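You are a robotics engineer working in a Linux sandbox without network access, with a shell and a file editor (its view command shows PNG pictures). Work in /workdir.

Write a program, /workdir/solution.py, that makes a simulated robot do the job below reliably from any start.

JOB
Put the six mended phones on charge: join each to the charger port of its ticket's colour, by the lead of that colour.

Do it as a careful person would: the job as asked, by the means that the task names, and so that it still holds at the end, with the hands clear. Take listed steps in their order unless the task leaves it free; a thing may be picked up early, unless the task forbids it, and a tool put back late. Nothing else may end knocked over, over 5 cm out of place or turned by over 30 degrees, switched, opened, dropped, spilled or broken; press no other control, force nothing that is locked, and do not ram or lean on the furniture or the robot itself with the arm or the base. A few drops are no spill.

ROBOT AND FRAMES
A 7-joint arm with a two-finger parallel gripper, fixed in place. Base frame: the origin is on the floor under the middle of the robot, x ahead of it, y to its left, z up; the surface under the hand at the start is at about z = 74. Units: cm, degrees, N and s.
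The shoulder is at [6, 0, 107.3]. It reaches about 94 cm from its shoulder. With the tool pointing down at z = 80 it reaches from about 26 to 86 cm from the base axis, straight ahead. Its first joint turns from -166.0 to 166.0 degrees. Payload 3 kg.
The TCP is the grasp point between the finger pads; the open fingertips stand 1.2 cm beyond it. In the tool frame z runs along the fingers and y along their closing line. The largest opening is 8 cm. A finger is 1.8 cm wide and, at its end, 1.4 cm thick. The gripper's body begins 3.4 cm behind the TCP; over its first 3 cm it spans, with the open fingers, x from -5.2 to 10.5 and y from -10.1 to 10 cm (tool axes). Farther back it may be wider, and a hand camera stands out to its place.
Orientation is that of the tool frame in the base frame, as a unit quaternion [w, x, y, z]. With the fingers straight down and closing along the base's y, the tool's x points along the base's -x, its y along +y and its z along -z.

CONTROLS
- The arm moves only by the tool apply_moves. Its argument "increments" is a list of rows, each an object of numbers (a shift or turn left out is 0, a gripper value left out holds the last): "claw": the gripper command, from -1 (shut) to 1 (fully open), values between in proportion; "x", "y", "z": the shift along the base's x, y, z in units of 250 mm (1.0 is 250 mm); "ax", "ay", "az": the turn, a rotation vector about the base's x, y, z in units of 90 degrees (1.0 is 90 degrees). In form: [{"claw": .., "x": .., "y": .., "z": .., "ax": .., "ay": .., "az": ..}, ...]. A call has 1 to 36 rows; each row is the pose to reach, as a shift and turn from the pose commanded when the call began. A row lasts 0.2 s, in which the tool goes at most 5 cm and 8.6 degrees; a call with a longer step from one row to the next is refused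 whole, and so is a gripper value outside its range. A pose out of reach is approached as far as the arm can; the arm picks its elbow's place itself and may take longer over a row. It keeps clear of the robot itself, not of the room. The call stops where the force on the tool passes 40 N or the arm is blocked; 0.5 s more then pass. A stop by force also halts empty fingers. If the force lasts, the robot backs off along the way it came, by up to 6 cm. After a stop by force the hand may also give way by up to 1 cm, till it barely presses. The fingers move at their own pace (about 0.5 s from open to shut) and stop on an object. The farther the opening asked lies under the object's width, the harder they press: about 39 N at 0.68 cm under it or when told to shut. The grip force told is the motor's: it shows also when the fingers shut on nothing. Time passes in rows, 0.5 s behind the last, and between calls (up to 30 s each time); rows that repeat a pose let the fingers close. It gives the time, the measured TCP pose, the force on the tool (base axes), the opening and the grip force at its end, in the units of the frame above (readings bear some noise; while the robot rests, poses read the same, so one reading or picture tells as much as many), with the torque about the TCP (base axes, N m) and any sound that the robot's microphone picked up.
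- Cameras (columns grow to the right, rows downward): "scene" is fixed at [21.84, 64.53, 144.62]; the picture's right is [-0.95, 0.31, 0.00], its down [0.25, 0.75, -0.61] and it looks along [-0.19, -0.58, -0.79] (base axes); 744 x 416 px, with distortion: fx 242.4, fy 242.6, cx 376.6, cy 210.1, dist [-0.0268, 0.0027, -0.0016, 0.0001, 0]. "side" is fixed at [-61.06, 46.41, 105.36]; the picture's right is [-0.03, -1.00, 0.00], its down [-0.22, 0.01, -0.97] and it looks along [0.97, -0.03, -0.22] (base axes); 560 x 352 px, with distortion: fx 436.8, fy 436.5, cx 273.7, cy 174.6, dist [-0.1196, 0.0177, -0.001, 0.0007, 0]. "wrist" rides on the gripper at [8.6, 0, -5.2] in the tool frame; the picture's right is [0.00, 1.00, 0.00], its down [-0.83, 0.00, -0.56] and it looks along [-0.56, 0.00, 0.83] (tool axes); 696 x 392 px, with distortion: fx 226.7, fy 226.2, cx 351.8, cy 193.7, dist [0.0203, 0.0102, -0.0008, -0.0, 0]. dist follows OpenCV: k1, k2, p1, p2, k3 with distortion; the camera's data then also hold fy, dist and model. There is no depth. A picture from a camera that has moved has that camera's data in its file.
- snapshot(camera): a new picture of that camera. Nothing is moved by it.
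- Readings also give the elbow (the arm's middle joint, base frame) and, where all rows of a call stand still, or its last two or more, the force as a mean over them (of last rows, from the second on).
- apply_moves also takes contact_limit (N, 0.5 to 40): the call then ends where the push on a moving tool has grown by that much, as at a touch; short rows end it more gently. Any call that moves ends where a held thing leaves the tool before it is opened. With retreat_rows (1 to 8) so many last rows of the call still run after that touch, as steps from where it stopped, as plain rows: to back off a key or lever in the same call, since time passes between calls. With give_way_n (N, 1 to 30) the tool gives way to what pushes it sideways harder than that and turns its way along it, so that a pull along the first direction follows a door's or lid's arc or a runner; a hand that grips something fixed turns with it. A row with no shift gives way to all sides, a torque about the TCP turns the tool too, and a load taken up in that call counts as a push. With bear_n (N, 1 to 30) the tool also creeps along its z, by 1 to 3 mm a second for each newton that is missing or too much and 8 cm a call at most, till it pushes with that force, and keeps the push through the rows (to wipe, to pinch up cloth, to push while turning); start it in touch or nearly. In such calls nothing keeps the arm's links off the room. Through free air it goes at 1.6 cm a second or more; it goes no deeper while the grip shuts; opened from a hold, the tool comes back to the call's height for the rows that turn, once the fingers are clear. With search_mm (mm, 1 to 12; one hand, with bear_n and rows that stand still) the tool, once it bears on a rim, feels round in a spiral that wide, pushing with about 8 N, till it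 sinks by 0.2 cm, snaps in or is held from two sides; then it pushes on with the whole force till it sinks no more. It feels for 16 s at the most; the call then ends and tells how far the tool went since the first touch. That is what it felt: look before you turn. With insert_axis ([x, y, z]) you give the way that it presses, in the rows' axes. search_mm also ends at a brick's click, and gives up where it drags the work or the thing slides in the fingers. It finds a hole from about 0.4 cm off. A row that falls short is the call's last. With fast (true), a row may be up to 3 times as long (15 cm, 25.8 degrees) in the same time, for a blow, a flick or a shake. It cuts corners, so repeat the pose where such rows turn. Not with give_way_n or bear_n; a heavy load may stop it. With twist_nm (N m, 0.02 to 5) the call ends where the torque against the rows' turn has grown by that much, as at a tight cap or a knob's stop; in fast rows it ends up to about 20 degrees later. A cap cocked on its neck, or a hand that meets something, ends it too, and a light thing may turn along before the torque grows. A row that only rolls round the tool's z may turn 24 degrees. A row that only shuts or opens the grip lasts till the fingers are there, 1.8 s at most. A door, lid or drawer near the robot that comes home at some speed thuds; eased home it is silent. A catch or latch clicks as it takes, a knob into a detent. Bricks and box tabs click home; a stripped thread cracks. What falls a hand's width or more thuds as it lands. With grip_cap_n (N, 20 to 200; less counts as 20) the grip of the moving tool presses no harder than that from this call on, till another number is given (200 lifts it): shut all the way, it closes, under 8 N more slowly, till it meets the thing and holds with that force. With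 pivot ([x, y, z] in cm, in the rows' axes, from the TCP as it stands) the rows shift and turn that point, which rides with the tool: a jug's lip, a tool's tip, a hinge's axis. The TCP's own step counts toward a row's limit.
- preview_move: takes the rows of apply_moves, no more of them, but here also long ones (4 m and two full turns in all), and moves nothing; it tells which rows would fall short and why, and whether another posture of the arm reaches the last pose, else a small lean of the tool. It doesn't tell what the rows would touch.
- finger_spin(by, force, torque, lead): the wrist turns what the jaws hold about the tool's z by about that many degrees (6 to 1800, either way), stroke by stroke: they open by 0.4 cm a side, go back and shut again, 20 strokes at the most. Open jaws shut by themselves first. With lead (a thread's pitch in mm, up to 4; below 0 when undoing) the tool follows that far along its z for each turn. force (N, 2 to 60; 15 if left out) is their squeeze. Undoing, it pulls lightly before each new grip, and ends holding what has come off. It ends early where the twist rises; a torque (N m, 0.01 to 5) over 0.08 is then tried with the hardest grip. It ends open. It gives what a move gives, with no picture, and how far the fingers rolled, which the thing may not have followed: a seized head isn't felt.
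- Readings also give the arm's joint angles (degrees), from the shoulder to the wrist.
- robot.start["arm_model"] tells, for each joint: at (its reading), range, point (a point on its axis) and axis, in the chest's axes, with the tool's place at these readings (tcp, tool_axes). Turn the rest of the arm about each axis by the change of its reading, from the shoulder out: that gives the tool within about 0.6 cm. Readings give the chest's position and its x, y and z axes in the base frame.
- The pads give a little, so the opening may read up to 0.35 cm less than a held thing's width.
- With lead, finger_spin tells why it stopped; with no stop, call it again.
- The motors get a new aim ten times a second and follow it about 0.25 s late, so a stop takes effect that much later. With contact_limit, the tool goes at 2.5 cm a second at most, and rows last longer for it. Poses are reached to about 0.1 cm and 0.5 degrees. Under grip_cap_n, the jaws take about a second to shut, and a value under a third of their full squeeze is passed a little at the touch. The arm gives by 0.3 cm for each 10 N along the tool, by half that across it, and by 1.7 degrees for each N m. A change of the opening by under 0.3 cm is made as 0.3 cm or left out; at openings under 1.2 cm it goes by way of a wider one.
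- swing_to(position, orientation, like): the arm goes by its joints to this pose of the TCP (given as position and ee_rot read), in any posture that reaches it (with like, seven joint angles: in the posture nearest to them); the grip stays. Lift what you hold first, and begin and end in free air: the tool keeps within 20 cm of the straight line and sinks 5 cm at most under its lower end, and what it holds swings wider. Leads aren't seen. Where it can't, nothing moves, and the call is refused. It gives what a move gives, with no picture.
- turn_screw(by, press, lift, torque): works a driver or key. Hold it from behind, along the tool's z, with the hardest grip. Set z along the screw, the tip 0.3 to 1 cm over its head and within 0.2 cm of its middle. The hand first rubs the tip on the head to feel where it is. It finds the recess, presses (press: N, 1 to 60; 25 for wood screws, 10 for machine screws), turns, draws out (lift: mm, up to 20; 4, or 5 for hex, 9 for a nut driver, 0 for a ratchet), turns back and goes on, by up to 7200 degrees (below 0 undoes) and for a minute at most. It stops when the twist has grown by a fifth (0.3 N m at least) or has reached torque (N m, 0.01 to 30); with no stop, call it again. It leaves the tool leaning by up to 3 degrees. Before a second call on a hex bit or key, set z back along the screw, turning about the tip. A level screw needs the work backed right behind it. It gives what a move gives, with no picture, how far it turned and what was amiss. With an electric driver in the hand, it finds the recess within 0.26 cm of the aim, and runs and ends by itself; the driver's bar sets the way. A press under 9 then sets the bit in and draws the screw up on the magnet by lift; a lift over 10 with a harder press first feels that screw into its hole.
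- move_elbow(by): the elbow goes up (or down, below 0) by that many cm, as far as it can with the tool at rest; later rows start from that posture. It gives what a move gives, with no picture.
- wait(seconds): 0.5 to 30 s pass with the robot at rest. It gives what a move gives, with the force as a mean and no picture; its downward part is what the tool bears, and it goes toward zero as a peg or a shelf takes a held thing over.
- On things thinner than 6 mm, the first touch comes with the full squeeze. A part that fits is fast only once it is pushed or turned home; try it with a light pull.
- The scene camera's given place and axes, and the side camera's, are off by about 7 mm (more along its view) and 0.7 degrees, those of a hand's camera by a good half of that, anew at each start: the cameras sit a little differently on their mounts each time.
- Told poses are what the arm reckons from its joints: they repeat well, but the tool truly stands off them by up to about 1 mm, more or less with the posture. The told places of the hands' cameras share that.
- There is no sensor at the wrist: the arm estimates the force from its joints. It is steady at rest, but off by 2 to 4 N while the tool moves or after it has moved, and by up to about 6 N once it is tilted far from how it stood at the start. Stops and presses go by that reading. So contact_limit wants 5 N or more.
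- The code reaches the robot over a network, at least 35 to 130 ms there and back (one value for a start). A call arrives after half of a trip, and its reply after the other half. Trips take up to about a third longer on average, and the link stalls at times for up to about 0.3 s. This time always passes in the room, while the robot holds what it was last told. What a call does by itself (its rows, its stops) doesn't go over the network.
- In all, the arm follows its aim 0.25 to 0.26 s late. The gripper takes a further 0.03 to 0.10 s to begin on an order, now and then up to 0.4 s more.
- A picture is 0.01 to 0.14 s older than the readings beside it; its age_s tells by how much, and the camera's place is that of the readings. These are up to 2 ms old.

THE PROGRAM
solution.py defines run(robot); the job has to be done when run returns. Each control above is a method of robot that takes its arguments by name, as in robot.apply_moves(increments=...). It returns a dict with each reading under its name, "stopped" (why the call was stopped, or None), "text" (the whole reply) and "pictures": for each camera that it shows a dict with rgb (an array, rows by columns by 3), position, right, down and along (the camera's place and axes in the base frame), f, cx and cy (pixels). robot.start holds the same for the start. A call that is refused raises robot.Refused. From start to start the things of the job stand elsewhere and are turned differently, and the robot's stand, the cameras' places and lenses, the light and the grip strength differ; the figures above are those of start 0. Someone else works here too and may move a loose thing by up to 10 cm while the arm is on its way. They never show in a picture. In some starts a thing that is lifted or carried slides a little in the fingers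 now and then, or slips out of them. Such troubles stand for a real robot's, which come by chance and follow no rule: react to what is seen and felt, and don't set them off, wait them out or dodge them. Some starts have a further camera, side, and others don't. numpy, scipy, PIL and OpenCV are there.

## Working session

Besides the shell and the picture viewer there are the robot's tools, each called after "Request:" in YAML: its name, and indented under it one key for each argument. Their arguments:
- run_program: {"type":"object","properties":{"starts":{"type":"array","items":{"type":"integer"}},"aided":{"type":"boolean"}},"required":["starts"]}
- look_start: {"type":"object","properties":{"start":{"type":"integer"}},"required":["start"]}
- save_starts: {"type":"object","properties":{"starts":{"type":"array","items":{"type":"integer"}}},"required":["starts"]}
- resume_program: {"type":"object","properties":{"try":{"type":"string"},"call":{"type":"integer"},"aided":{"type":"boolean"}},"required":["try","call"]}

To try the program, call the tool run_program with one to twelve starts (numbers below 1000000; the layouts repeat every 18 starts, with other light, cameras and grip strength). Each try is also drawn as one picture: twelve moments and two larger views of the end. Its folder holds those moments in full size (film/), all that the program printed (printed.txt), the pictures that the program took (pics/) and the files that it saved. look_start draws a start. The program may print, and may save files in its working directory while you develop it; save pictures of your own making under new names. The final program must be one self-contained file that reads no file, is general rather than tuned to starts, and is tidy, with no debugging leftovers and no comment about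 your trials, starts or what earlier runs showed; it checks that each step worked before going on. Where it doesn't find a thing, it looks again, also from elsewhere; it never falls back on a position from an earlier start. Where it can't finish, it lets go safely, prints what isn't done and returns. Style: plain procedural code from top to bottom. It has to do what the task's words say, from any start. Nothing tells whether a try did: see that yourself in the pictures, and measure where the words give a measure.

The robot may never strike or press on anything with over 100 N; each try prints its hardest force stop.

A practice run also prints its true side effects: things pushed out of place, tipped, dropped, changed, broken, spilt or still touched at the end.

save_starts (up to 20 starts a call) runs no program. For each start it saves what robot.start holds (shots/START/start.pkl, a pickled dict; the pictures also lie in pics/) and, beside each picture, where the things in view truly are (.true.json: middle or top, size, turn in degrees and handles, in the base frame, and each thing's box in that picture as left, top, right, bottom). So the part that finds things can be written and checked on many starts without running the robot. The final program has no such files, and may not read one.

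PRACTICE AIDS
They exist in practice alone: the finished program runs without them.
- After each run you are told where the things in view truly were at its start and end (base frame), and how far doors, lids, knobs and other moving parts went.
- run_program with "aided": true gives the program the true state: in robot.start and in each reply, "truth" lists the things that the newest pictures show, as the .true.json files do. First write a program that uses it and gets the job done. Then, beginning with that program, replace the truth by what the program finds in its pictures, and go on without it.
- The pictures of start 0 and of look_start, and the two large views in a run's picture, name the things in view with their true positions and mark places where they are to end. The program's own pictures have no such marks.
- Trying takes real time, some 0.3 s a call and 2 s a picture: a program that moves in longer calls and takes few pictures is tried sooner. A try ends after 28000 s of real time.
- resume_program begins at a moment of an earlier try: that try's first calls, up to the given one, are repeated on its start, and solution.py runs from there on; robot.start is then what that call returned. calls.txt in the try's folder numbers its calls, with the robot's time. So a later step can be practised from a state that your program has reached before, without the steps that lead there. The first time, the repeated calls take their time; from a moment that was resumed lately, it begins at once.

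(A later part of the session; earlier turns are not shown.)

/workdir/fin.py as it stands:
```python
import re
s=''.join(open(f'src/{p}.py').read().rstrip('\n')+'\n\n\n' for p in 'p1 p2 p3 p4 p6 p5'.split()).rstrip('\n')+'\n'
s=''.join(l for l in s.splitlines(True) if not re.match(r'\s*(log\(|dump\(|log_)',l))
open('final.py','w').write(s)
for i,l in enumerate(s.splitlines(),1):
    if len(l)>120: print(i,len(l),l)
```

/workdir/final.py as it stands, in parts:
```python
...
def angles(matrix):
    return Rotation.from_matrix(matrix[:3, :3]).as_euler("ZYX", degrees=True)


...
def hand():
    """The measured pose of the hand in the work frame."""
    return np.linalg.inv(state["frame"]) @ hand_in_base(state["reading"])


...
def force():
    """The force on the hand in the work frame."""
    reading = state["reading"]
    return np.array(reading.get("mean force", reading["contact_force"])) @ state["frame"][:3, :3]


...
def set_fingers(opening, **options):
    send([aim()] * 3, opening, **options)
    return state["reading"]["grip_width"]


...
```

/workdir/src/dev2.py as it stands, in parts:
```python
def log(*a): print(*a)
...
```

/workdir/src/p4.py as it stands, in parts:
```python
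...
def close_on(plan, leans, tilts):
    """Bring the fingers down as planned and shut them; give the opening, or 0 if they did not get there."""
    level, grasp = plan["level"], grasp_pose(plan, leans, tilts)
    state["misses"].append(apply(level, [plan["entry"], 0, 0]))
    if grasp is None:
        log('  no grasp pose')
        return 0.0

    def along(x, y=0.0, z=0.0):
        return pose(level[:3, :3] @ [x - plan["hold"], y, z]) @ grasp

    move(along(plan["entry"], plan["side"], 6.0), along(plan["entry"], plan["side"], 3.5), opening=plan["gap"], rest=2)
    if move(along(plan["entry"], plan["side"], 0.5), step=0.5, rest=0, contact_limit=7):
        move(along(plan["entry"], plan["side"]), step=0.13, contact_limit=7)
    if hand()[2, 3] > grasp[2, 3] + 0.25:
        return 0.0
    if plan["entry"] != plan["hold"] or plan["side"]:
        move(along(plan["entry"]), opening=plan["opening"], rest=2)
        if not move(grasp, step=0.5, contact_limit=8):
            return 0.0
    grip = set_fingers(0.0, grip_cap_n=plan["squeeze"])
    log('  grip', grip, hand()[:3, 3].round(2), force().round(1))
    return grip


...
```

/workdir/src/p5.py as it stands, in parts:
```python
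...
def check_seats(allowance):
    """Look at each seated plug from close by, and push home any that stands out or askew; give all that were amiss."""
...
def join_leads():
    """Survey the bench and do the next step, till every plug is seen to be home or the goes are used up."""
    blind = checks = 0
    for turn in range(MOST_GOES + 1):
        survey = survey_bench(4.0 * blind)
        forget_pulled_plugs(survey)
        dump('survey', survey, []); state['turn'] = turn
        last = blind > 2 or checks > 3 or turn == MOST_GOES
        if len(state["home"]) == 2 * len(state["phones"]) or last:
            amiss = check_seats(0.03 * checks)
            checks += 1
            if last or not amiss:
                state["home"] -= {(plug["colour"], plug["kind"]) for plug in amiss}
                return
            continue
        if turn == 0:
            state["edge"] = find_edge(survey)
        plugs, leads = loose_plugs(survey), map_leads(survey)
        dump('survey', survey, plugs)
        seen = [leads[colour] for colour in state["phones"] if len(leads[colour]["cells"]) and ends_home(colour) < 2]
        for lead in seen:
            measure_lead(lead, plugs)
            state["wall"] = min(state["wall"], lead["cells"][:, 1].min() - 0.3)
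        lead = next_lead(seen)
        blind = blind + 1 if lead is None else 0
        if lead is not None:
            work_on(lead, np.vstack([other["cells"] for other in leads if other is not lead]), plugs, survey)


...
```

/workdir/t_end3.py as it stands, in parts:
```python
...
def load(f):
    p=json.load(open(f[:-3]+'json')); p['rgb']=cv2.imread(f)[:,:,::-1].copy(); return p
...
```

```bash
cd /workdir; cat t_end.py; cat t_end3.py; grep -n "def check_seats" -A16 src/p6.py; grep -n "def press_back" -A18 src/*.py
```

```text
import glob,cv2,json,sys,numpy as np
import final as F
def pics(run): return sorted(glob.glob(f'{run}/pics/*wrist.png'),key=lambda f:int(f.split('/')[-1].split('_')[0]))
def load(f):
    p=json.load(open(f[:-3]+'json')); p['rgb']=cv2.imread(f)[:,:,::-1].copy(); return p
def view(f):
    p=load(f); v=F.digest(p); v['rgb']=p['rgb']; v['hand_in_base']=F.told_camera(p)@np.linalg.inv(F.state['told_mount']); return v
import pickle
mount=pickle.load(open('runs/037_start444/w010.pkl','rb'))['state']['told_mount']
F.move=F.travel=lambda *a,**k:True; F.reachable=lambda o,off=np.eye(4):o; F.hand=lambda:F.pose([30,30,20])
rows=[]
for run in sorted(sum((glob.glob('runs/'+a) for a in sys.argv[1:]),[])):
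    fs=pics(run); it=iter(fs[1:]); F.state.update(frame=F.pose([0,0,74.]),told_mount=mount,mount=mount,home=set())
    F.look=lambda:view(next(it)); F.survey_rack()
    F.state['home']={(c,k) for c in range(6) for k in F.PLUGS}
    V=[view(f) for f in fs[-12:]]; V.sort(key=lambda v:-F.hand_of(v)[1,3]); s=''; crops=[]
    for plug,v in zip(sorted(F.seated_plugs(),key=lambda p:-p['pose'][1,3]),V):
        F.look=lambda:v; o=F.sight_seat(plug)
        s+=f" {plug['kind'][0].upper()}{F.COLOURS[plug['colour']][0]}"+('??' if o is None else f"{-o[0,3]*100:+03.0f}/{F.angles(o)[0]:+.0f}")
        x,y=F.project(v,plug['pose'][:3,3]).astype(int); crops.append(cv2.resize(v['rgb'][y-20:y+20,x-42:x+28,::-1],None,fx=5,fy=5,interpolation=cv2.INTER_CUBIC))
    print(run[9:],s); rows.append((run,crops))
pickle.dump(rows,open('v/crops.pkl','wb'))
import glob,cv2,json,sys,numpy as np
import final as F
def pics(run): return sorted(glob.glob(f'{run}/pics/*wrist.png'),key=lambda f:int(f.split('/')[-1].split('_')[0]))
def load(f):
    p=json.load(open(f[:-3]+'json')); p['rgb']=cv2.imread(f)[:,:,::-1].copy(); return p
def view(f):
    p=load(f); v=F.digest(p); v['rgb']=p['rgb']; v['hand_in_base']=F.told_camera(p)@np.linalg.inv(F.state['told_mount']); return v
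import pickle
mount=pickle.load(open('runs/037_start444/w010.pkl','rb'))['state']['told_mount']
F.move=F.travel=lambda *a,**k:True; F.reachable=lambda o,off=np.eye(4):o; F.hand=lambda:F.pose([30,30,20])
rows=[]
for run in sorted(sum((glob.glob('runs/'+a) for a in sys.argv[1:]),[])):
    fs=pics(run); it=iter(fs[1:]); F.state.update(frame=F.pose([0,0,74.]),told_mount=mount,mount=mount,home=set())
    F.look=lambda:view(next(it)); F.survey_rack()
    F.state['home']={(c,k) for c in range(6) for k in F.PLUGS}
    V=[view(f) for f in fs[-12:]]; V.sort(key=lambda v:-F.hand_of(v)[1,3]); s=''; crops=[]
    for plug,v in zip(sorted(F.seated_plugs(),key=lambda p:-p['pose'][1,3]),V):
        F.look=lambda:v; o=F.sight_seat(plug)
        s+=f" {plug['kind'][0].upper()}{F.COLOURS[plug['colour']][0]}"+('??' if o is None else f"{-o[0,3]*100:+03.0f}/{F.angles(o)[0]:+.0f}")
        x,y=F.project(v,plug['pose'][:3,3]).astype(int); crops.append(cv2.resize(v['rgb'][y-20:y+20,x-42:x+28,::-1],None,fx=5,fy=5,interpolation=cv2.INTER_CUBIC))
    print(run[9:],s); rows.append((run,crops))
import base64,os
st={k:F.state[k] for k in('frame','mount','told_mount','ports','phones','home','span','wall')}; st.update(edge=-32.4,tries={},misses=[],mistaken=[[] for _ in range(6)],on_top=[],goes=[0]*6)
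os.system('sh mk.sh')
open('solution.py','a').write(f'''
import base64
def run(robot):
    state.update(robot=robot, reading=robot.start, aim_in_base=hand_in_base(robot.start))
    state.update(pickle.loads(base64.b64decode({base64.b64encode(pickle.dumps(st))!r})))
    join_leads()
    print('home', len(state["home"]), 't', state["reading"]["time_s"])
''')
src/p4.py:478:def press_back(plug, offset):
src/p4.py-479-    """Take a plug that has crept out of its socket by its sleeve, set it straight and push it home again."""
src/p4.py-480-    behind = PLUGS[plug["kind"]]["length"] / 2 + FINGER_WIDTH / 2 + 0.2
src/p4.py-481-    hold = pose([-behind, 0, -0.8], pitch=-needed_lean(plug["colour"], plug["kind"]))
src/p4.py-482-    start = plug["pose"] @ pose([*offset[:2, 3], 0], angles(offset)[0]) @ hold
src/p4.py-483-    travel(pose([0, 0, 6.5]) @ start, opening=1.6)
src/p4.py-484-    move(start, step=0.4, rest=2, contact_limit=8)
src/p4.py-485-    if hand()[2, 3] < start[2, 3] + 0.4:
src/p4.py-486-        set_fingers(0.0, grip_cap_n=20)
src/p4.py-487-        log('  sleeve', state["reading"]["grip_width"])
src/p4.py-488-        move(pose([offset[0, 3], 0, 0]) @ plug["pose"] @ hold, step=0.2)
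src/p4.py-489-        push_home(plug, plug["pose"] @ hold)
src/p4.py-490-    let_go(0.8)
src/p4.py-491-    rise(8.0)
src/p4.py-492-
src/p4.py-493-
```

```bash
cd /workdir; cat runs/040*/log.txt | cut -c1-240 | head -70; grep -n "def check_seats" -A16 src/*.py
```

```text
  socket [ 0.07 -0.09 -0.01] [0.77]
  SEAT slim yellow plug 0.08 [ 9. -1.  0.] [0.88]
  sleeve 0.4
  push False [-3.4 -2.   3.2] [ 0.31  0.12 -0.34] 0.12:0.23:[5,-1,0] 0.27:0.22:[6,-1,0] 0.42:0.14:[12,1,0] 0.57:0.13:[15,3,0] 0.72:0.11:[17,4,0] 0.87:0.01:[20,4,0] 1.02:-0.14:[20,4,0] 1.17:-0.31:[23,7,0]
  STOP None [-3.28 28.01  7.94] [-3.01 27.74  8.  ] [-0.9  1.8  1.9]
  STOP None [-3.39 27.28  7.99] [-3.   25.59  8.  ] [-0.9  0.5  1.8] [w7]
  socket [ 0.05 -0.03 -0.  ] [1.]
  SEAT slim red plug 0.0 [ 1. -0. -0.] [0.9] [w8]
  socket [-0.04 -0.02 -0.01] [0.75]
  SEAT slim green plug -0.05 [ 0. -0.  0.] [0.85] [w9]
  socket [-0.07 -0.06 -0.02] [0.82]
  SEAT wide red plug 0.02 [ 0. -0.  0.] [0.79] [w10]
  socket [-0.05 -0.07 -0.02] [0.78]
  SEAT wide orange plug 0.09 [-2.  0.  0.] [0.85] [w11]
  socket [-0.04 -0.08 -0.03] [0.76]
  SEAT wide yellow plug 0.03 [ 0. -0.  0.] [0.79] [w12]
  socket [-0.04 -0.07 -0.01] [0.78]
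  SEAT wide green plug 0.11 [ 3. -1.  0.] [0.89] [w13]
  socket [-0.05 -0.06  0.02] [0.8]
  SEAT wide blue plug 0.02 [ 1. -0.  0.] [0.79] [w14]
  socket [-0.04 -0.06  0.02] [0.79]
  SEAT wide purple plug 0.08 [ 2. -0.  0.] [0.94] [w15]
  socket [-0.02 -0.05 -0.01] [0.75]
  SEAT slim purple plug -0.03 [ 1. -0.  0.] [0.93] [w16]
  socket [ 0.02 -0.04 -0.  ] [0.75]
  SEAT slim orange plug -0.1 [-1.  0.  0.] [0.93] [w17]
  socket [ 0.   -0.07 -0.01] [0.75]
  SEAT slim blue plug -0.04 [ 0. -0.  0.] [0.93] [w18] [w19] [w20] [w21] [w22] [w23]
  socket [ 0.08 -0.02 -0.01] [1.]
  SEAT slim yellow plug 0.04 [ 2. -0.  0.] [0.9] [w24]
  socket [-0.02 -0.05 -0.  ] [0.75]
  SEAT slim red plug -0.05 [ 1. -0.  0.] [0.93] [w25]
  socket [-0.03 -0.05 -0.  ] [0.75]
  SEAT slim green plug -0.06 [ 0. -0.  0.] [0.88] [w26]
  socket [-0.06 -0.06 -0.02] [0.82]
  SEAT wide red plug 0.03 [-0. -0.  0.] [0.8] [w27]
  socket [-0.06 -0.06 -0.01] [0.78]
  SEAT wide orange plug 0.09 [-2.  0.  0.] [0.85] [w28]
  socket [-0.03 -0.05 -0.03] [0.78]
  SEAT wide yellow plug 0.04 [ 0. -0.  0.] [0.8] [w29]
  socket [-0.04 -0.07 -0.01] [0.78]
  SEAT wide green plug 0.12 [ 3. -1.  0.] [0.91] [w30]
  socket [-0.03 -0.11  0.02] [0.77]
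  SEAT wide blue plug 0.03 [ 1. -0.  0.] [0.79] [w31]
  socket [-0.04 -0.08  0.01] [0.79]
  SEAT wide purple plug 0.07 [ 3. -0.  0.] [0.87] [w32]
  socket [-0.01 -0.06 -0.  ] [0.75]
  SEAT slim purple plug -0.03 [ 1. -0.  0.] [0.93] [w33]
  socket [ 0.02 -0.06 -0.  ] [0.75]
  SEAT slim orange plug -0.09 [-1.  0.  0.] [0.93] [w34]
  socket [ 0.01 -0.07 -0.  ] [0.75]
  SEAT slim blue plug -0.05 [ 1. -0.  0.] [0.93]
src/p5.py:103:def check_seats(allowance):
src/p5.py-104-    """Look at each seated plug from close by, and push home any that stands out or askew; give all that were amiss."""
src/p5.py-105-    amiss = []
src/p5.py-106-    for plug in sorted(seated_plugs(), key=lambda it: it["pose"][1, 3], reverse=bool(aim()[1, 3] > 0)):
src/p5.py-107-        offset, size = sight_seat(plug), PLUGS[plug["kind"]]
src/p5.py-108-        if offset is None:
src/p5.py-109-            amiss.append(plug)
src/p5.py-110-        elif -offset[0, 3] > size["slack"] + allowance or abs(angles(offset)[0]) > size["skew"]:
src/p5.py-111-            amiss.append(plug)
src/p5.py-112-            press_back(plug, offset)
src/p5.py-113-    return amiss
src/p5.py-114-
src/p5.py-115-
src/p5.py-116-def join_leads():
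src/p5.py-117-    """Survey the bench and do the next step, till every plug is seen to be home or the goes are used up."""
src/p5.py-118-    blind = checks = 0
src/p5.py-119-    for turn in range(MOST_GOES + 1):
```

```bash
cd /workdir; python - <<'E'
import re
p='src/p5.py'; s=open(p).read()
s=s.replace('def check_seats(allowance):','def check_seats(earlier_checks):')
s=s.replace('''        elif -offset[0, 3] > size["slack"] + allowance or abs(angles(offset)[0]) > size["skew"]:''','''        elif (-offset[0, 3] > size["slack"] + 0.03 * earlier_checks
              or abs(angles(offset)[0]) > size["skew"] + 0.5 * earlier_checks):''')
s=s.replace('check_seats(0.03 * checks)','check_seats(checks)')
open(p,'w').write(s)
p='src/p4.py'; s=open(p).read()
s=s.replace('''    grip = set_fingers(0.0, grip_cap_n=plan["squeeze"])''','''    grip = set_fingers(0.0, grip_cap_n=plan["squeeze"])''')
open(p,'w').write(s)
E
grep -n 'grip = set_fingers' -A4 src/p4.py; python fin.py; python flake.py final.py; diff final.py solution.py
```

```text
239:    grip = set_fingers(0.0, grip_cap_n=plan["squeeze"])
240-    log('  grip', grip, hand()[:3, 3].round(2), force().round(1))
241-    return grip
242-
243-
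unused globals ['run']
move UNDEFINED {'rest', 'step', 'opening'}
{'aim_in_base', 'mount', 'misses', 'wall', 'reading', 'span', 'phones', 'frame', 'told_mount', 'goes', 'tries', 'mistaken', 'on_top', 'home', 'ports', 'edge', 'robot'}
1311c1311
< def check_seats(earlier_checks):
---
> def check_seats(allowance):
1318,1319c1318
<         elif (-offset[0, 3] > size["slack"] + 0.03 * earlier_checks
<               or abs(angles(offset)[0]) > size["skew"] + 0.5 * earlier_checks):
---
>         elif -offset[0, 3] > size["slack"] + allowance or abs(angles(offset)[0]) > size["skew"]:
1333c1332
<             amiss = check_seats(checks)
---
>             amiss = check_seats(0.03 * checks)
```

```bash
cd /workdir; python - <<'E'
p='src/p4.py'; s=open(p).read()
s=s.replace('''    grip = set_fingers(0.0, grip_cap_n=plan["squeeze"])
    log('  grip', grip, hand()[:3, 3].round(2), force().round(1))
    return grip
''','''    return set_fingers(0.0, grip_cap_n=plan["squeeze"])
''')
open(p,'w').write(s)
E
python fin.py; python flake.py final.py; cp final.py solution.py; cp final.py old/final_042.py; python -c "import solution"; grep -n "log(\|dump(\|pickle\|open(" solution.py; python -c "
for s in (3007,3028,3049,3070,3091,3112,3134,3155,3176,3197,3218,3239): print(s,s%18,end='; ')"
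```

```text
unused globals ['run']
move UNDEFINED {'step', 'rest', 'opening'}
{'reading', 'span', 'wall', 'told_mount', 'aim_in_base', 'on_top', 'mount', 'goes', 'phones', 'home', 'ports', 'edge', 'frame', 'mistaken', 'tries', 'misses', 'robot'}
3007 1; 3028 4; 3049 7; 3070 10; 3091 13; 3112 16; 3134 2; 3155 5; 3176 8; 3197 11; 3218 14; 3239 17; 
```

Request:
run_program:
  starts: [3007,3028,3049,3070,3091,3112,3134,3155,3176,3197,3218,3239]

```text
start 3007: the program ran to its end; ended at 1335 s after 1035 calls; force stops 0; side effects: none; picture: runs/042_start3007/film.png
truly, at the start (base frame, cm): yellow lead middle [16.6, 45.6, 74.2]; wide yellow plug middle [27.2, 52.0, 74.4], turned -68.0 degrees; slim yellow plug middle [29.0, 47.1, 74.3], turned -72.0 degrees; red lead middle [1.9, 49.4, 74.1]; wide red plug middle [5.2, 61.2, 74.4], turned -26.0 degrees; slim red plug middle [9.9, 59.0, 74.3], turned -29.0 degrees; green lead middle [33.7, 26.9, 74.2]; wide green plug middle [42.1, 36.1, 74.4], turned -55.0 degrees; slim green plug middle [45.1, 31.8, 74.3], turned -55.0 degrees; purple lead middle [10.5, 51.0, 74.3]; wide purple plug middle [19.3, 59.8, 74.4], turned -51.0 degrees; slim purple plug middle [21.7, 55.9, 74.3], turned -57.0 degrees; orange lead middle [43.4, 25.8, 74.2]; wide orange plug middle [51.4, 35.8, 74.4], turned -60.0 degrees; slim orange plug middle [54.0, 31.3, 74.3], turned -60.0 degrees; blue lead middle [34.1, 35.0, 74.2]
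truly, at the end (base frame, cm): yellow lead middle [21.3, 59.4, 76.1]; wide yellow plug middle [37.9, 54.3, 76.5], turned -45.0 degrees; slim yellow plug middle [16.3, 76.0, 76.6], turned -44.0 degrees; red lead middle [20.7, 57.1, 75.2]; wide red plug middle [33.5, 58.7, 76.4], turned -45.0 degrees; slim red plug middle [22.4, 69.9, 76.6], turned -44.0 degrees; green lead middle [27.0, 50.8, 75.0]; wide green plug middle [40.0, 52.2, 76.3], turned -49.0 degrees; slim green plug middle [28.5, 63.9, 76.6], turned -44.0 degrees; purple lead middle [39.4, 36.0, 75.1]; wide purple plug middle [44.6, 47.7, 76.4], turned -42.0 degrees; slim purple plug middle [49.7, 42.7, 76.6], turned -45.0 degrees; orange lead middle [39.3, 39.3, 75.0]; wide orange plug middle [35.7, 56.5, 76.4], turned -44.0 degrees; slim orange plug middle [55.8, 36.6, 76.6], turned -46.0 degrees; blue lead middle [44.8, 33.7, 75.5]

start 3028: the program ran to its end; ended at 1342 s after 1131 calls; force stops 0; side effects: none; picture: runs/042_start3028/film.png
truly, at the start (base frame, cm): yellow lead middle [12.0, 52.1, 74.4]; wide yellow plug middle [22.6, 58.5, 74.4], turned -71.0 degrees; slim yellow plug middle [24.3, 53.7, 74.3], turned -72.0 degrees; red lead middle [-3.9, 57.8, 74.2]; wide red plug middle [-1.3, 70.0, 74.4], turned -24.0 degrees; slim red plug middle [3.4, 67.8, 74.3], turned -24.0 degrees; green lead middle [25.1, 33.8, 74.2]; wide green plug middle [35.5, 40.6, 74.4], turned -68.0 degrees; slim green plug middle [37.5, 35.3, 74.3], turned -64.0 degrees; purple lead middle [11.0, 53.8, 74.3]; wide purple plug middle [13.1, 66.4, 74.4], turned -25.0 degrees; slim purple plug middle [17.8, 63.8, 74.4], turned -19.0 degrees; orange lead middle [35.9, 32.3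, 74.3]; wide orange plug middle [40.8, 42.5, 74.4], turned -50.0 degrees; slim orange plug middle [47.1, 39.8, 74.3], turned -49.0 degrees; blue lead middle [22.1, 47.8, 74.2]
truly, at the end (base frame, cm): yellow lead middle [14.3, 66.5, 76.0]; wide yellow plug middle [30.9, 61.4, 76.4], turned -45.0 degrees; slim yellow plug middle [9.2, 83.1, 76.6], turned -44.0 degrees; red lead middle [13.6, 64.3, 75.1]; wide red plug middle [26.5, 65.8, 76.4], turned -46.0 degrees; slim red plug middle [15.3, 77.0, 76.6], turned -44.0 degrees; green lead middle [19.6, 58.3, 75.2]; wide green plug middle [32.9, 59.2, 76.4], turned -49.0 degrees; slim green plug middle [21.4, 70.9, 76.6], turned -45.0 degrees; purple lead middle [31.6, 43.7, 75.1]; wide purple plug middle [37.5, 54.7, 76.4], turned -42.0 degrees; slim purple plug middle [42.6, 49.7, 76.6], turned -45.0 degrees; orange lead middle [31.8, 46.7, 75.0]; wide orange plug middle [28.7, 63.5, 76.4], turned -44.0 degrees; slim orange plug middle [48.7, 43.7, 76.6], turned -46.0 degrees; blue lead middle [38.1, 40.2, 75.4]

start 3049: the program ran to its end; ended at 1355 s after 1186 calls; force stops 0; side effects: none; picture: runs/042_start3049/film.png
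truly, at the start (base frame, cm): yellow lead middle [19.7, 51.7, 74.2]; wide yellow plug middle [20.2, 64.2, 74.4], turned -14.0 degrees; slim yellow plug middle [25.2, 62.8, 74.3], turned -14.0 degrees; red lead middle [-3.8, 54.3, 74.1]; wide red plug middle [2.2, 65.4, 74.4], turned -40.0 degrees; slim red plug middle [5.6, 61.9, 74.4], turned -38.0 degrees; green lead middle [28.2, 31.3, 74.2]; wide green plug middle [34.0, 42.1, 74.4], turned -48.0 degrees; slim green plug middle [38.3, 38.9, 74.3], turned -42.0 degrees; purple lead middle [6.1, 63.7, 74.2]; wide purple plug middle [13.0, 74.0, 74.4], turned -45.0 degrees; slim purple plug middle [16.5, 70.2, 74.3], turned -45.0 degrees; orange lead middle [34.0, 18.1, 74.1]; wide orange plug middle [38.8, 29.6, 74.4], turned -34.0 degrees; slim orange plug middle [43.0, 26.7, 74.3], turned -34.0 degrees; blue lead middle [29.8, 40.0, 74.3]
truly, at the end (base frame, cm): yellow lead middle [14.2, 66.5, 76.0]; wide yellow plug middle [30.9, 61.4, 76.4], turned -45.0 degrees; slim yellow plug middle [9.2, 83.1, 76.6], turned -44.0 degrees; red lead middle [13.7, 64.2, 75.2]; wide red plug middle [26.5, 65.8, 76.4], turned -46.0 degrees; slim red plug middle [15.3, 77.1, 76.6], turned -45.0 degrees; green lead middle [19.8, 58.5, 75.0]; wide green plug middle [33.1, 59.1, 76.3], turned -41.0 degrees; slim green plug middle [21.4, 71.0, 76.6], turned -44.0 degrees; purple lead middle [31.8, 43.6, 75.1]; wide purple plug middle [37.5, 54.7, 76.4], turned -42.0 degrees; slim purple plug middle [42.6, 49.8, 76.6], turned -45.0 degrees; orange lead middle [31.9, 46.8, 75.0]; wide orange plug middle [28.6, 63.6, 76.3], turned -47.0 degrees; slim orange plug middle [48.7, 43.6, 76.6], turned -46.0 degrees; blue lead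 middle [37.9, 40.3, 75.3]

start 3070: the program ran to its end; ended at 1388 s after 1062 calls; force stops 0; side effects: none; picture: runs/042_start3070/film.png
truly, at the start (base frame, cm): yellow lead middle [38.2, 45.7, 74.3]; wide yellow plug middle [44.8, 56.1, 74.4], turned -41.0 degrees; slim yellow plug middle [48.5, 52.6, 74.3], turned -45.0 degrees; red lead middle [17.5, 59.7, 74.2]; wide red plug middle [24.3, 70.1, 74.4], turned -45.0 degrees; slim red plug middle [27.9, 66.4, 74.3], turned -45.0 degrees; green lead middle [48.2, 29.9, 74.2]; wide green plug middle [57.4, 38.1, 74.4], turned -60.0 degrees; slim green plug middle [60.0, 33.6, 74.3], turned -60.0 degrees; purple lead middle [32.7, 46.3, 74.3]; wide purple plug middle [33.2, 58.8, 74.4], turned -15.0 degrees; slim purple plug middle [37.9, 57.4, 74.4], turned -16.0 degrees; orange lead middle [56.3, 11.3, 74.2]; wide orange plug middle [57.5, 23.6, 74.4], turned -17.0 degrees; slim orange plug middle [62.4, 22.0, 74.3], turned -17.0 degrees; blue lead middle [37.9, 36.0, 74.2]
truly, at the end (base frame, cm): yellow lead middle [35.7, 59.4, 75.9]; wide yellow plug middle [52.1, 54.2, 76.4], turned -42.0 degrees; slim yellow plug middle [30.5, 76.0, 76.6], turned -44.0 degrees; red lead middle [34.6, 57.3, 75.1]; wide red plug middle [47.6, 58.7, 76.4], turned -48.0 degrees; slim red plug middle [36.5, 70.0, 76.6], turned -44.0 degrees; green lead middle [41.2, 50.9, 75.2]; wide green plug middle [54.2, 52.2, 76.4], turned -49.0 degrees; slim green plug middle [42.6, 63.9, 76.6], turned -44.0 degrees; purple lead middle [52.7, 36.8, 75.1]; wide purple plug middle [58.7, 47.7, 76.4], turned -42.0 degrees; slim purple plug middle [63.8, 42.7, 76.6], turned -45.0 degrees; orange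 lead middle [53.1, 39.6, 75.1]; wide orange plug middle [49.9, 56.5, 76.4], turned -44.0 degrees; slim orange plug middle [69.9, 36.6, 76.6], turned -46.0 degrees; blue lead middle [59.1, 33.3, 75.3]

start 3091: the program ran to its end; ended at 1319 s after 1036 calls; force stops 0; side effects: none; picture: runs/042_start3091/film.png
truly, at the start (base frame, cm): yellow lead middle [25.6, 39.1, 74.3]; wide yellow plug middle [29.6, 50.9, 74.4], turned -32.0 degrees; slim yellow plug middle [33.8, 48.2, 74.3], turned -31.0 degrees; red lead middle [5.4, 52.0, 74.2]; wide red plug middle [12.7, 62.0, 74.4], turned -48.0 degrees; slim red plug middle [16.2, 58.1, 74.3], turned -48.0 degrees; green lead middle [44.0, 25.1, 74.2]; wide green plug middle [48.6, 36.7, 74.4], turned -34.0 degrees; slim green plug middle [52.9, 33.8, 74.3], turned -34.0 degrees; purple lead middle [19.3, 48.9, 74.2]; wide purple plug middle [21.3, 61.2, 74.4], turned -21.0 degrees; slim purple plug middle [26.1, 59.3, 74.3], turned -21.0 degrees; orange lead middle [47.3, 16.4, 74.2]; wide orange plug middle [54.3, 26.7, 74.4], turned -47.0 degrees; slim orange plug middle [57.9, 22.9, 74.3], turned -47.0 degrees; blue lead middle [25.5, 38.1, 74.3]
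truly, at the end (base frame, cm): yellow lead middle [21.3, 59.5, 76.1]; wide yellow plug middle [37.9, 54.3, 76.5], turned -45.0 degrees; slim yellow plug middle [16.3, 76.0, 76.6], turned -45.0 degrees; red lead middle [21.5, 56.7, 75.1]; wide red plug middle [33.5, 58.7, 76.4], turned -45.0 degrees; slim red plug middle [22.4, 69.9, 76.6], turned -45.0 degrees; green lead middle [27.1, 50.9, 75.1]; wide green plug middle [40.0, 52.2, 76.3], turned -49.0 degrees; slim green plug middle [28.5, 63.9, 76.6], turned -44.0 degrees; purple lead middle [38.5, 36.8, 75.1]; wide purple plug middle [44.6, 47.7, 76.4], turned -43.0 degrees; slim purple plug middle [49.7, 42.7, 76.6], turned -45.0 degrees; orange lead middle [38.9, 39.7, 75.1]; wide orange plug middle [35.7, 56.5, 76.4], turned -45.0 degrees; slim orange plug middle [55.7, 36.6, 76.6], turned -46.0 degrees; blue lead middle [45.0, 33.3, 75.3]

start 3112: the program ran to its end; ended at 1411 s after 1258 calls; force stops 1, the hardest at 40 N; side effects: none; picture: runs/042_start3112/film.png
truly, at the start (base frame, cm): yellow lead middle [15.5, 50.6, 74.2]; wide yellow plug middle [21.8, 61.3, 74.4], turned -43.0 degrees; slim yellow plug middle [25.6, 57.8, 74.3], turned -43.0 degrees; red lead middle [-1.1, 69.5, 74.3]; wide red plug middle [6.7, 79.1, 74.4], turned -48.0 degrees; slim red plug middle [9.8, 75.4, 74.3], turned -51.0 degrees; green lead middle [22.1, 34.2, 74.3]; wide green plug middle [30.7, 42.3, 74.4], turned -62.0 degrees; slim green plug middle [34.0, 39.0, 74.3], turned -56.0 degrees; purple lead middle [4.9, 65.3, 74.2]; wide purple plug middle [16.7, 69.3, 74.4], turned -80.0 degrees; slim purple plug middle [17.2, 64.2, 74.3], turned -84.0 degrees; orange lead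 middle [42.5, 23.7, 74.2]; wide orange plug middle [43.2, 36.1, 74.4], turned -15.0 degrees; slim orange plug middle [48.2, 34.8, 74.3], turned -15.0 degrees; blue lead middle [20.8, 38.4, 74.3]
truly, at the end (base frame, cm): yellow lead middle [14.3, 66.6, 76.1]; wide yellow plug middle [30.9, 61.4, 76.4], turned -45.0 degrees; slim yellow plug middle [9.2, 83.1, 76.6], turned -44.0 degrees; red lead middle [13.7, 64.4, 75.1]; wide red plug middle [26.5, 65.8, 76.4], turned -46.0 degrees; slim red plug middle [15.4, 77.0, 76.6], turned -44.0 degrees; green lead middle [20.3, 57.8, 75.3]; wide green plug middle [33.1, 59.1, 76.4], turned -43.0 degrees; slim green plug middle [21.5, 70.9, 76.6], turned -44.0 degrees; purple lead middle [32.2, 43.2, 75.1]; wide purple plug middle [37.5, 54.7, 76.4], turned -43.0 degrees; slim purple plug middle [42.7, 49.7, 76.6], turned -44.0 degrees; orange lead middle [31.9, 46.8, 75.0]; wide orange plug middle [28.6, 63.6, 76.4], turned -48.0 degrees; slim orange plug middle [48.7, 43.6, 76.6], turned -47.0 degrees; blue lead middle [38.0, 40.3, 75.4]

start 3134: the program ran to its end; ended at 1474 s after 1158 calls; force stops 0; side effects: none; picture: runs/042_start3134/film.png
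truly, at the start (base frame, cm): yellow lead middle [19.7, 44.1, 74.3]; wide yellow plug middle [19.8, 56.5, 74.4], turned -13.0 degrees; slim yellow plug middle [24.9, 55.3, 74.3], turned -11.0 degrees; red lead middle [-4.8, 66.0, 74.4]; wide red plug middle [-1.6, 77.5, 74.4], turned -35.0 degrees; slim red plug middle [3.6, 75.8, 74.3], turned -31.0 degrees; green lead middle [30.1, 31.3, 74.2]; wide green plug middle [37.3, 41.4, 74.4], turned -48.0 degrees; slim green plug middle [40.8, 37.5, 74.3], turned -48.0 degrees; purple lead middle [-3.4, 61.4, 74.2]; wide purple plug middle [7.0, 68.6, 74.4], turned -67.0 degrees; slim purple plug middle [8.5, 63.5, 74.3], turned -65.0 degrees; orange lead middle [46.9, 16.1, 74.2]; wide orange plug middle [46.5, 28.6, 74.4], turned -10.0 degrees; slim orange plug middle [51.7, 27.6, 74.3], turned -10.0 degrees; blue lead middle [18.8, 41.5, 74.4]
truly, at the end (base frame, cm): yellow lead middle [10.8, 63.1, 76.2]; wide yellow plug middle [27.3, 57.9, 76.4], turned -46.0 degrees; slim yellow plug middle [5.7, 79.6, 76.7], turned -44.0 degrees; red lead middle [9.8, 61.3, 75.1]; wide red plug middle [22.9, 62.3, 76.4], turned -47.0 degrees; slim red plug middle [11.8, 73.5, 76.6], turned -45.0 degrees; green lead middle [16.7, 54.2, 75.2]; wide green plug middle [29.6, 55.5, 76.3], turned -41.0 degrees; slim green plug middle [17.9, 67.4, 76.6], turned -45.0 degrees; purple lead middle [28.2, 40.1, 75.0]; wide purple plug middle [34.0, 51.2, 76.4], turned -42.0 degrees; slim purple plug middle [39.1, 46.2, 76.6], turned -45.0 degrees; orange lead middle [28.4, 43.3, 75.0]; wide orange plug middle [25.1, 60.1, 76.4], turned -47.0 degrees; slim orange plug middle [45.2, 40.1, 76.6], turned -46.0 degrees; blue lead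 middle [34.5, 36.8, 75.3]

start 3155: the program ran to its end; ended at 1288 s after 992 calls; force stops 0; side effects: none; picture: runs/042_start3155/film.png
truly, at the start (base frame, cm): yellow lead middle [15.7, 47.5, 74.3]; wide yellow plug middle [25.9, 54.6, 74.4], turned -66.0 degrees; slim yellow plug middle [27.9, 49.9, 74.3], turned -67.0 degrees; red lead middle [-5.3, 60.4, 74.2]; wide red plug middle [3.3, 69.4, 74.4], turned -56.0 degrees; slim red plug middle [6.2, 65.1, 74.3], turned -56.0 degrees; green lead middle [26.6, 21.3, 74.2]; wide green plug middle [31.9, 32.6, 74.4], turned -36.0 degrees; slim green plug middle [35.9, 29.4, 74.3], turned -40.0 degrees; purple lead middle [11.8, 51.6, 74.3]; wide purple plug middle [13.4, 63.7, 74.4], turned -20.0 degrees; slim purple plug middle [18.3, 62.4, 74.3], turned -19.0 degrees; orange lead middle [43.1, 12.2, 74.2]; wide orange plug middle [47.3, 23.9, 74.4], turned -32.0 degrees; slim orange plug middle [51.7, 21.1, 74.3], turned -32.0 degrees; blue lead middle [22.5, 31.0, 74.2]
truly, at the end (base frame, cm): yellow lead middle [14.2, 59.5, 76.0]; wide yellow plug middle [30.9, 54.3, 76.4], turned -45.0 degrees; slim yellow plug middle [9.2, 76.0, 76.6], turned -44.0 degrees; red lead middle [13.5, 57.2, 75.1]; wide red plug middle [26.5, 58.7, 76.4], turned -45.0 degrees; slim red plug middle [15.3, 70.0, 76.6], turned -45.0 degrees; green lead middle [20.3, 50.7, 75.3]; wide green plug middle [33.1, 52.0, 76.4], turned -42.0 degrees; slim green plug middle [21.4, 63.8, 76.6], turned -44.0 degrees; purple lead middle [32.3, 36.1, 75.1]; wide purple plug middle [37.5, 47.7, 76.4], turned -43.0 degrees; slim purple plug middle [42.7, 42.6, 76.6], turned -45.0 degrees; orange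 lead middle [31.8, 39.9, 75.0]; wide orange plug middle [28.6, 56.5, 76.4], turned -49.0 degrees; slim orange plug middle [48.7, 36.6, 76.6], turned -46.0 degrees; blue lead middle [38.2, 33.0, 75.3]

start 3176: the program ran to its end; ended at 1251 s after 1071 calls; force stops 0; side effects: none; picture: runs/042_start3176/film.png
truly, at the start (base frame, cm): yellow lead middle [12.0, 53.9, 74.2]; wide yellow plug middle [22.8, 60.3, 74.4], turned -66.0 degrees; slim yellow plug middle [24.2, 55.2, 74.3], turned -68.0 degrees; red lead middle [0.5, 64.3, 74.2]; wide red plug middle [2.4, 76.6, 74.4], turned -21.0 degrees; slim red plug middle [7.3, 74.7, 74.3], turned -21.0 degrees; green lead middle [25.1, 32.1, 74.3]; wide green plug middle [30.7, 43.2, 74.4], turned -39.0 degrees; slim green plug middle [34.7, 39.9, 74.3], turned -39.0 degrees; purple lead middle [5.4, 55.0, 74.3]; wide purple plug middle [8.1, 68.6, 74.4], turned -19.0 degrees; slim purple plug middle [12.4, 63.4, 74.4], turned -14.0 degrees; orange lead middle [38.9, 23.1, 74.2]; wide orange plug middle [45.3, 33.8, 74.4], turned -43.0 degrees; slim orange plug middle [49.1, 30.2, 74.3], turned -43.0 degrees; blue lead middle [30.0, 40.7, 74.2]
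truly, at the end (base frame, cm): yellow lead middle [14.2, 66.5, 76.0]; wide yellow plug middle [30.9, 61.4, 76.4], turned -45.0 degrees; slim yellow plug middle [9.2, 83.1, 76.6], turned -44.0 degrees; red lead middle [13.5, 64.3, 75.1]; wide red plug middle [26.5, 65.8, 76.3], turned -45.0 degrees; slim red plug middle [15.3, 77.0, 76.6], turned -44.0 degrees; green lead middle [19.5, 58.7, 75.3]; wide green plug middle [33.0, 59.2, 76.4], turned -49.0 degrees; slim green plug middle [21.4, 71.0, 76.6], turned -45.0 degrees; purple lead middle [31.8, 43.5, 75.1]; wide purple plug middle [37.5, 54.7, 76.4], turned -43.0 degrees; slim purple plug middle [42.6, 49.7, 76.6], turned -45.0 degrees; orange lead middle [31.8, 46.9, 75.0]; wide orange plug middle [28.6, 63.6, 76.4], turned -46.0 degrees; slim orange plug middle [48.7, 43.7, 76.6], turned -46.0 degrees; blue lead middle [38.0, 40.3, 75.3]

start 3197: the program ran to its end; ended at 1329 s after 1078 calls; force stops 0; side effects: none; picture: runs/042_start3197/film.png
truly, at the start (base frame, cm): yellow lead middle [30.7, 44.0, 74.2]; wide yellow plug middle [32.9, 55.0, 74.4], turned -6.0 degrees; slim yellow plug middle [38.1, 54.5, 74.3], turned -6.0 degrees; red lead middle [6.3, 50.7, 74.0]; wide red plug middle [12.9, 61.2, 74.4], turned -44.0 degrees; slim red plug middle [16.6, 57.5, 74.3], turned -44.0 degrees; green lead middle [41.1, 24.4, 74.2]; wide green plug middle [45.8, 35.9, 74.4], turned -34.0 degrees; slim green plug middle [50.1, 32.9, 74.3], turned -34.0 degrees; purple lead middle [14.1, 57.4, 74.3]; wide purple plug middle [23.0, 66.6, 74.4], turned -68.0 degrees; slim purple plug middle [24.9, 61.7, 74.3], turned -68.0 degrees; orange lead middle [53.7, 21.1, 74.2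]; wide orange plug middle [61.4, 30.8, 74.4], turned -51.0 degrees; slim orange plug middle [64.7, 26.7, 74.3], turned -51.0 degrees; blue lead middle [32.1, 35.9, 74.2]
truly, at the end (base frame, cm): yellow lead middle [25.2, 63.0, 76.2]; wide yellow plug middle [41.5, 57.9, 76.4], turned -45.0 degrees; slim yellow plug middle [19.9, 79.6, 76.6], turned -44.0 degrees; red lead middle [24.2, 60.7, 75.2]; wide red plug middle [37.1, 62.2, 76.4], turned -46.0 degrees; slim red plug middle [26.0, 73.5, 76.6], turned -45.0 degrees; green lead middle [30.7, 54.6, 75.0]; wide green plug middle [43.7, 55.5, 76.3], turned -42.0 degrees; slim green plug middle [32.0, 67.4, 76.6], turned -44.0 degrees; purple lead middle [43.9, 38.9, 75.1]; wide purple plug middle [48.1, 51.2, 76.4], turned -42.0 degrees; slim purple plug middle [53.3, 46.2, 76.6], turned -45.0 degrees; orange lead middle [42.5, 43.3, 75.1]; wide orange plug middle [39.2, 60.1, 76.4], turned -49.0 degrees; slim orange plug middle [59.3, 40.1, 76.6], turned -46.0 degrees; blue lead middle [48.6, 36.7, 75.5]

start 3218: the program ran to its end; ended at 1258 s after 1033 calls; force stops 0; side effects: none; picture: runs/042_start3218/film.png
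truly, at the start (base frame, cm): yellow lead middle [21.5, 50.0, 74.2]; wide yellow plug middle [29.7, 59.4, 74.4], turned -53.0 degrees; slim yellow plug middle [32.8, 55.2, 74.3], turned -53.0 degrees; red lead middle [2.4, 66.3, 74.2]; wide red plug middle [9.9, 76.2, 74.4], turned -49.0 degrees; slim red plug middle [13.3, 72.3, 74.3], turned -49.0 degrees; green lead middle [39.1, 32.1, 74.2]; wide green plug middle [47.1, 41.7, 74.4], turned -52.0 degrees; slim green plug middle [50.3, 37.5, 74.3], turned -52.0 degrees; purple lead middle [11.7, 60.5, 74.2]; wide purple plug middle [20.0, 69.7, 74.4], turned -54.0 degrees; slim purple plug middle [23.0, 65.4, 74.3], turned -54.0 degrees; orange lead middle [47.2, 28.6, 74.2]; wide orange plug middle [57.7, 35.2, 74.4], turned -70.0 degrees; slim orange plug middle [59.5, 30.3, 74.3], turned -70.0 degrees; blue lead middle [30.8, 38.3, 74.2]
truly, at the end (base frame, cm): yellow lead middle [21.3, 66.4, 76.1]; wide yellow plug middle [37.9, 61.4, 76.4], turned -45.0 degrees; slim yellow plug middle [16.4, 83.0, 76.6], turned -44.0 degrees; red lead middle [20.6, 64.3, 75.1]; wide red plug middle [33.6, 65.8, 76.4], turned -46.0 degrees; slim red plug middle [22.4, 77.0, 76.6], turned -44.0 degrees; green lead middle [26.9, 58.2, 75.2]; wide green plug middle [40.0, 59.2, 76.4], turned -49.0 degrees; slim green plug middle [28.6, 70.9, 76.6], turned -44.0 degrees; purple lead middle [38.5, 43.9, 75.1]; wide purple plug middle [44.6, 54.7, 76.4], turned -42.0 degrees; slim purple plug middle [49.7, 49.7, 76.6], turned -45.0 degrees; orange lead middle [38.9, 46.8, 75.1]; wide orange plug middle [35.7, 63.5, 76.4], turned -46.0 degrees; slim orange plug middle [55.8, 43.6, 76.6], turned -46.0 degrees; blue lead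 middle [45.1, 40.3, 75.3]

start 3239: the program ran to its end; ended at 1385 s after 1046 calls; force stops 0; side effects: none; picture: runs/042_start3239/film.png
truly, at the start (base frame, cm): yellow lead middle [24.6, 40.5, 74.3]; wide yellow plug middle [33.9, 48.7, 74.4], turned -60.0 degrees; slim yellow plug middle [36.4, 44.2, 74.3], turned -62.0 degrees; red lead middle [9.3, 61.7, 74.2]; wide red plug middle [15.2, 72.6, 74.4], turned -41.0 degrees; slim red plug middle [19.1, 69.2, 74.3], turned -41.0 degrees; green lead middle [48.8, 16.8, 74.4]; wide green plug middle [48.9, 29.6, 74.4], turned -15.0 degrees; slim green plug middle [53.9, 27.6, 74.4], turned -10.0 degrees; purple lead middle [16.3, 41.7, 74.3]; wide purple plug middle [19.1, 54.3, 74.4], turned -22.0 degrees; slim purple plug middle [22.8, 51.6, 74.3], turned -23.0 degrees; orange lead middle [49.5, 19.2, 74.3]; wide orange plug middle [59.3, 26.8, 74.4], turned -59.0 degrees; slim orange plug middle [61.6, 22.2, 74.3], turned -64.0 degrees; blue lead middle [33.2, 28.8, 74.2]
truly, at the end (base frame, cm): yellow lead middle [24.9, 56.2, 76.1]; wide yellow plug middle [41.5, 50.8, 76.4], turned -45.0 degrees; slim yellow plug middle [19.9, 72.5, 76.6], turned -45.0 degrees; red lead middle [24.1, 53.7, 75.1]; wide red plug middle [37.0, 55.2, 76.4], turned -47.0 degrees; slim red plug middle [26.0, 66.4, 76.6], turned -45.0 degrees; green lead middle [30.6, 47.3, 75.1]; wide green plug middle [43.6, 48.6, 76.4], turned -48.0 degrees; slim green plug middle [32.1, 60.3, 76.6], turned -44.0 degrees; purple lead middle [41.3, 34.3, 75.1]; wide purple plug middle [48.1, 44.2, 76.4], turned -45.0 degrees; slim purple plug middle [53.2, 39.1, 76.6], turned -45.0 degrees; orange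 lead middle [42.6, 36.0, 75.1]; wide orange plug middle [39.3, 52.9, 76.4], turned -45.0 degrees; slim orange plug middle [59.3, 33.0, 76.6], turned -45.0 degrees; blue lead middle [48.6, 29.7, 75.3]
```

```bash
cd /workdir; diff final.py solution.py && echo same; for d in runs/042*; do echo $d $(cat $d/printed.txt | wc -c) $(cat $d/printed.txt | head -3); done; python t_end.py '042*'
```

```text
same
runs/042_start3007 0
runs/042_start3028 0
runs/042_start3049 0
runs/042_start3070 0
runs/042_start3091 0
runs/042_start3112 0
runs/042_start3134 0
runs/042_start3155 0
runs/042_start3176 0
runs/042_start3197 0
runs/042_start3218 0
runs/042_start3239 0
start3007  Sy-12/+1 Sr-08/+1 Sg-08/+1 Wr+08/-0 Wo+12/+1 Wy+06/-0 Wg+14/-3 Wb+09/+1 Wp+09/+3 Sp-05/+1 So-10/-1 Sb-09/-1
start3028  Sy-01/+1 Sr-04/+1 Sg-07/+0 Wr+06/-0 Wo+10/+1 Wy+06/+0 Wg+10/-3 Wb+05/+1 Wp+07/+3 Sp-05/+1 So-11/-0 Sb-07/-1
start3049  Sy-08/+1 Sr-05/+0 Sg-06/+0 Wr+01/-0 Wo+11/-1 Wy+03/+0 Wg+12/+4 Wb+02/+0 Wp+07/+4 Sp-02/+1 So-10/-0 Sb-06/+0
start3070  Sy-12/+1 Sr-08/+1 Sg-09/+1 Wr+08/-2 Wo+09/+1 Wy+10/+3 Wg+09/-3 Wb+06/+1 Wp+09/+3 Sp-05/+0 So-08/+0 Sb-07/+0
start3091  Sy-12/+1 Sr-09/+1 Sg-08/+1 Wr+06/+0 Wo+09/+0 Wy+08/-0 Wg+13/-2 Wb+08/+1 Wp+08/+2 Sp-09/+1 So-12/-0 Sb-11/+1
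start3112  Sy-12/+1 Sr-08/+2 Sg-09/+1 Wr+06/-0 Wo+09/-2 Wy+03/+1 Wg+07/+3 Wb+06/+2 Wp+07/+2 Sp-06/+1 So-08/-1 Sb-09/+0
start3134  Sy+04/-0 Sr-07/+1 Sg-07/+1 Wr+06/-2 Wo+07/-2 Wy+05/-0 Wg+12/+5 Wb+05/+0 Wp+07/+3 Sp-05/+0 So-10/+0 Sb-07/-1
start3155  Sy-10/+1 Sr-08/+1 Sg-07/+1 Wr+03/+1 Wo+12/-3 Wy+03/+1 Wg+09/+4 Wb+08/+3 Wp+08/+2 Sp-05/+0 So-11/-0 Sb-07/-1
start3176  Sy-10/+0 Sr-07/+0 Sg-06/+0 Wr+05/+1 Wo+12/-1 Wy+03/+1 Wg+08/-3 Wb+06/+1 Wp+08/+3 Sp-04/+1 So-09/-1 Sb-07/+1
start3197  Sy-08/+1 Sr-09/+1 Sg-08/+1 Wr+06/-0 Wo+08/-3 Wy+07/+0 Wg+13/+4 Wb+07/+1 Wp+08/+2 Sp-08/+1 So-11/-0 Sb-11/-0
start3218  Sy-11/+1 Sr-08/+1 Sg-10/+0 Wr+07/-1 Wo+11/-0 Wy+03/+0 Wg+08/-3 Wb+06/+1 Wp+07/+3 Sp-05/+0 So-12/-0 Sb-09/+0
start3239  Sy-09/+1 Sr-07/+1 Sg-06/+1 Wr+07/-2 Wo+11/+0 Wy+09/-0 Wg+10/-2 Wb+05/+1 Wp+05/+1 Sp-04/+1 So-10/+0 Sb-06/-1
```

```bash
cd /workdir; ls runs/042_start3112; grep -vn "snapshot$\|preview_move$\|apply_moves$\|swing_to$" runs/042_start3112/calls.txt | head -40 | cut -c1-250
```

```text
calls.txt
film
film.png
pics
printed.txt
solution.py
```

```bash
cd /workdir; python - <<'E'
import pickle,numpy as np,cv2
rows=pickle.load(open('v/crops.pkl','rb'))
im=np.vstack([np.hstack([cv2.resize(c,None,fx=.45,fy=.45,interpolation=cv2.INTER_AREA) for c in crops]) for run,crops in rows])
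print(im.shape); cv2.imwrite('v/a.png',im)
E
awk 'NR>1{d=$2-p; if(d>9)print $0, d} {p=$2}' runs/042_start3112/calls.txt | head -20; head -5 runs/042_start3112/calls.txt; ls runs/042_start3112/pics | wc -l
```

```text
(1080, 1896, 3)
35 45.2 s preview_move 10.1
53 82.6 s apply_moves 17.5
174 220.5 s apply_moves 14.2
292 353.7 s apply_moves 17.5
356 427.9 s apply_moves 13.7
414 505.9 s apply_moves 14.2
485 594.0 s apply_moves 13.8
662 787.1 s apply_moves 14.4
718 857.1 s apply_moves 16.1
841 993.4 s apply_moves 14.2
897 1056.3 s apply_moves 10.1
959 1137.7 s apply_moves 20.6
1023 1207.6 s apply_moves 14.4
1170 1355.0 s apply_moves 19.4
1 3.3 s apply_moves
2 3.4 s snapshot
3 5.6 s apply_moves
4 5.7 s snapshot
5 7.7 s apply_moves
358
```

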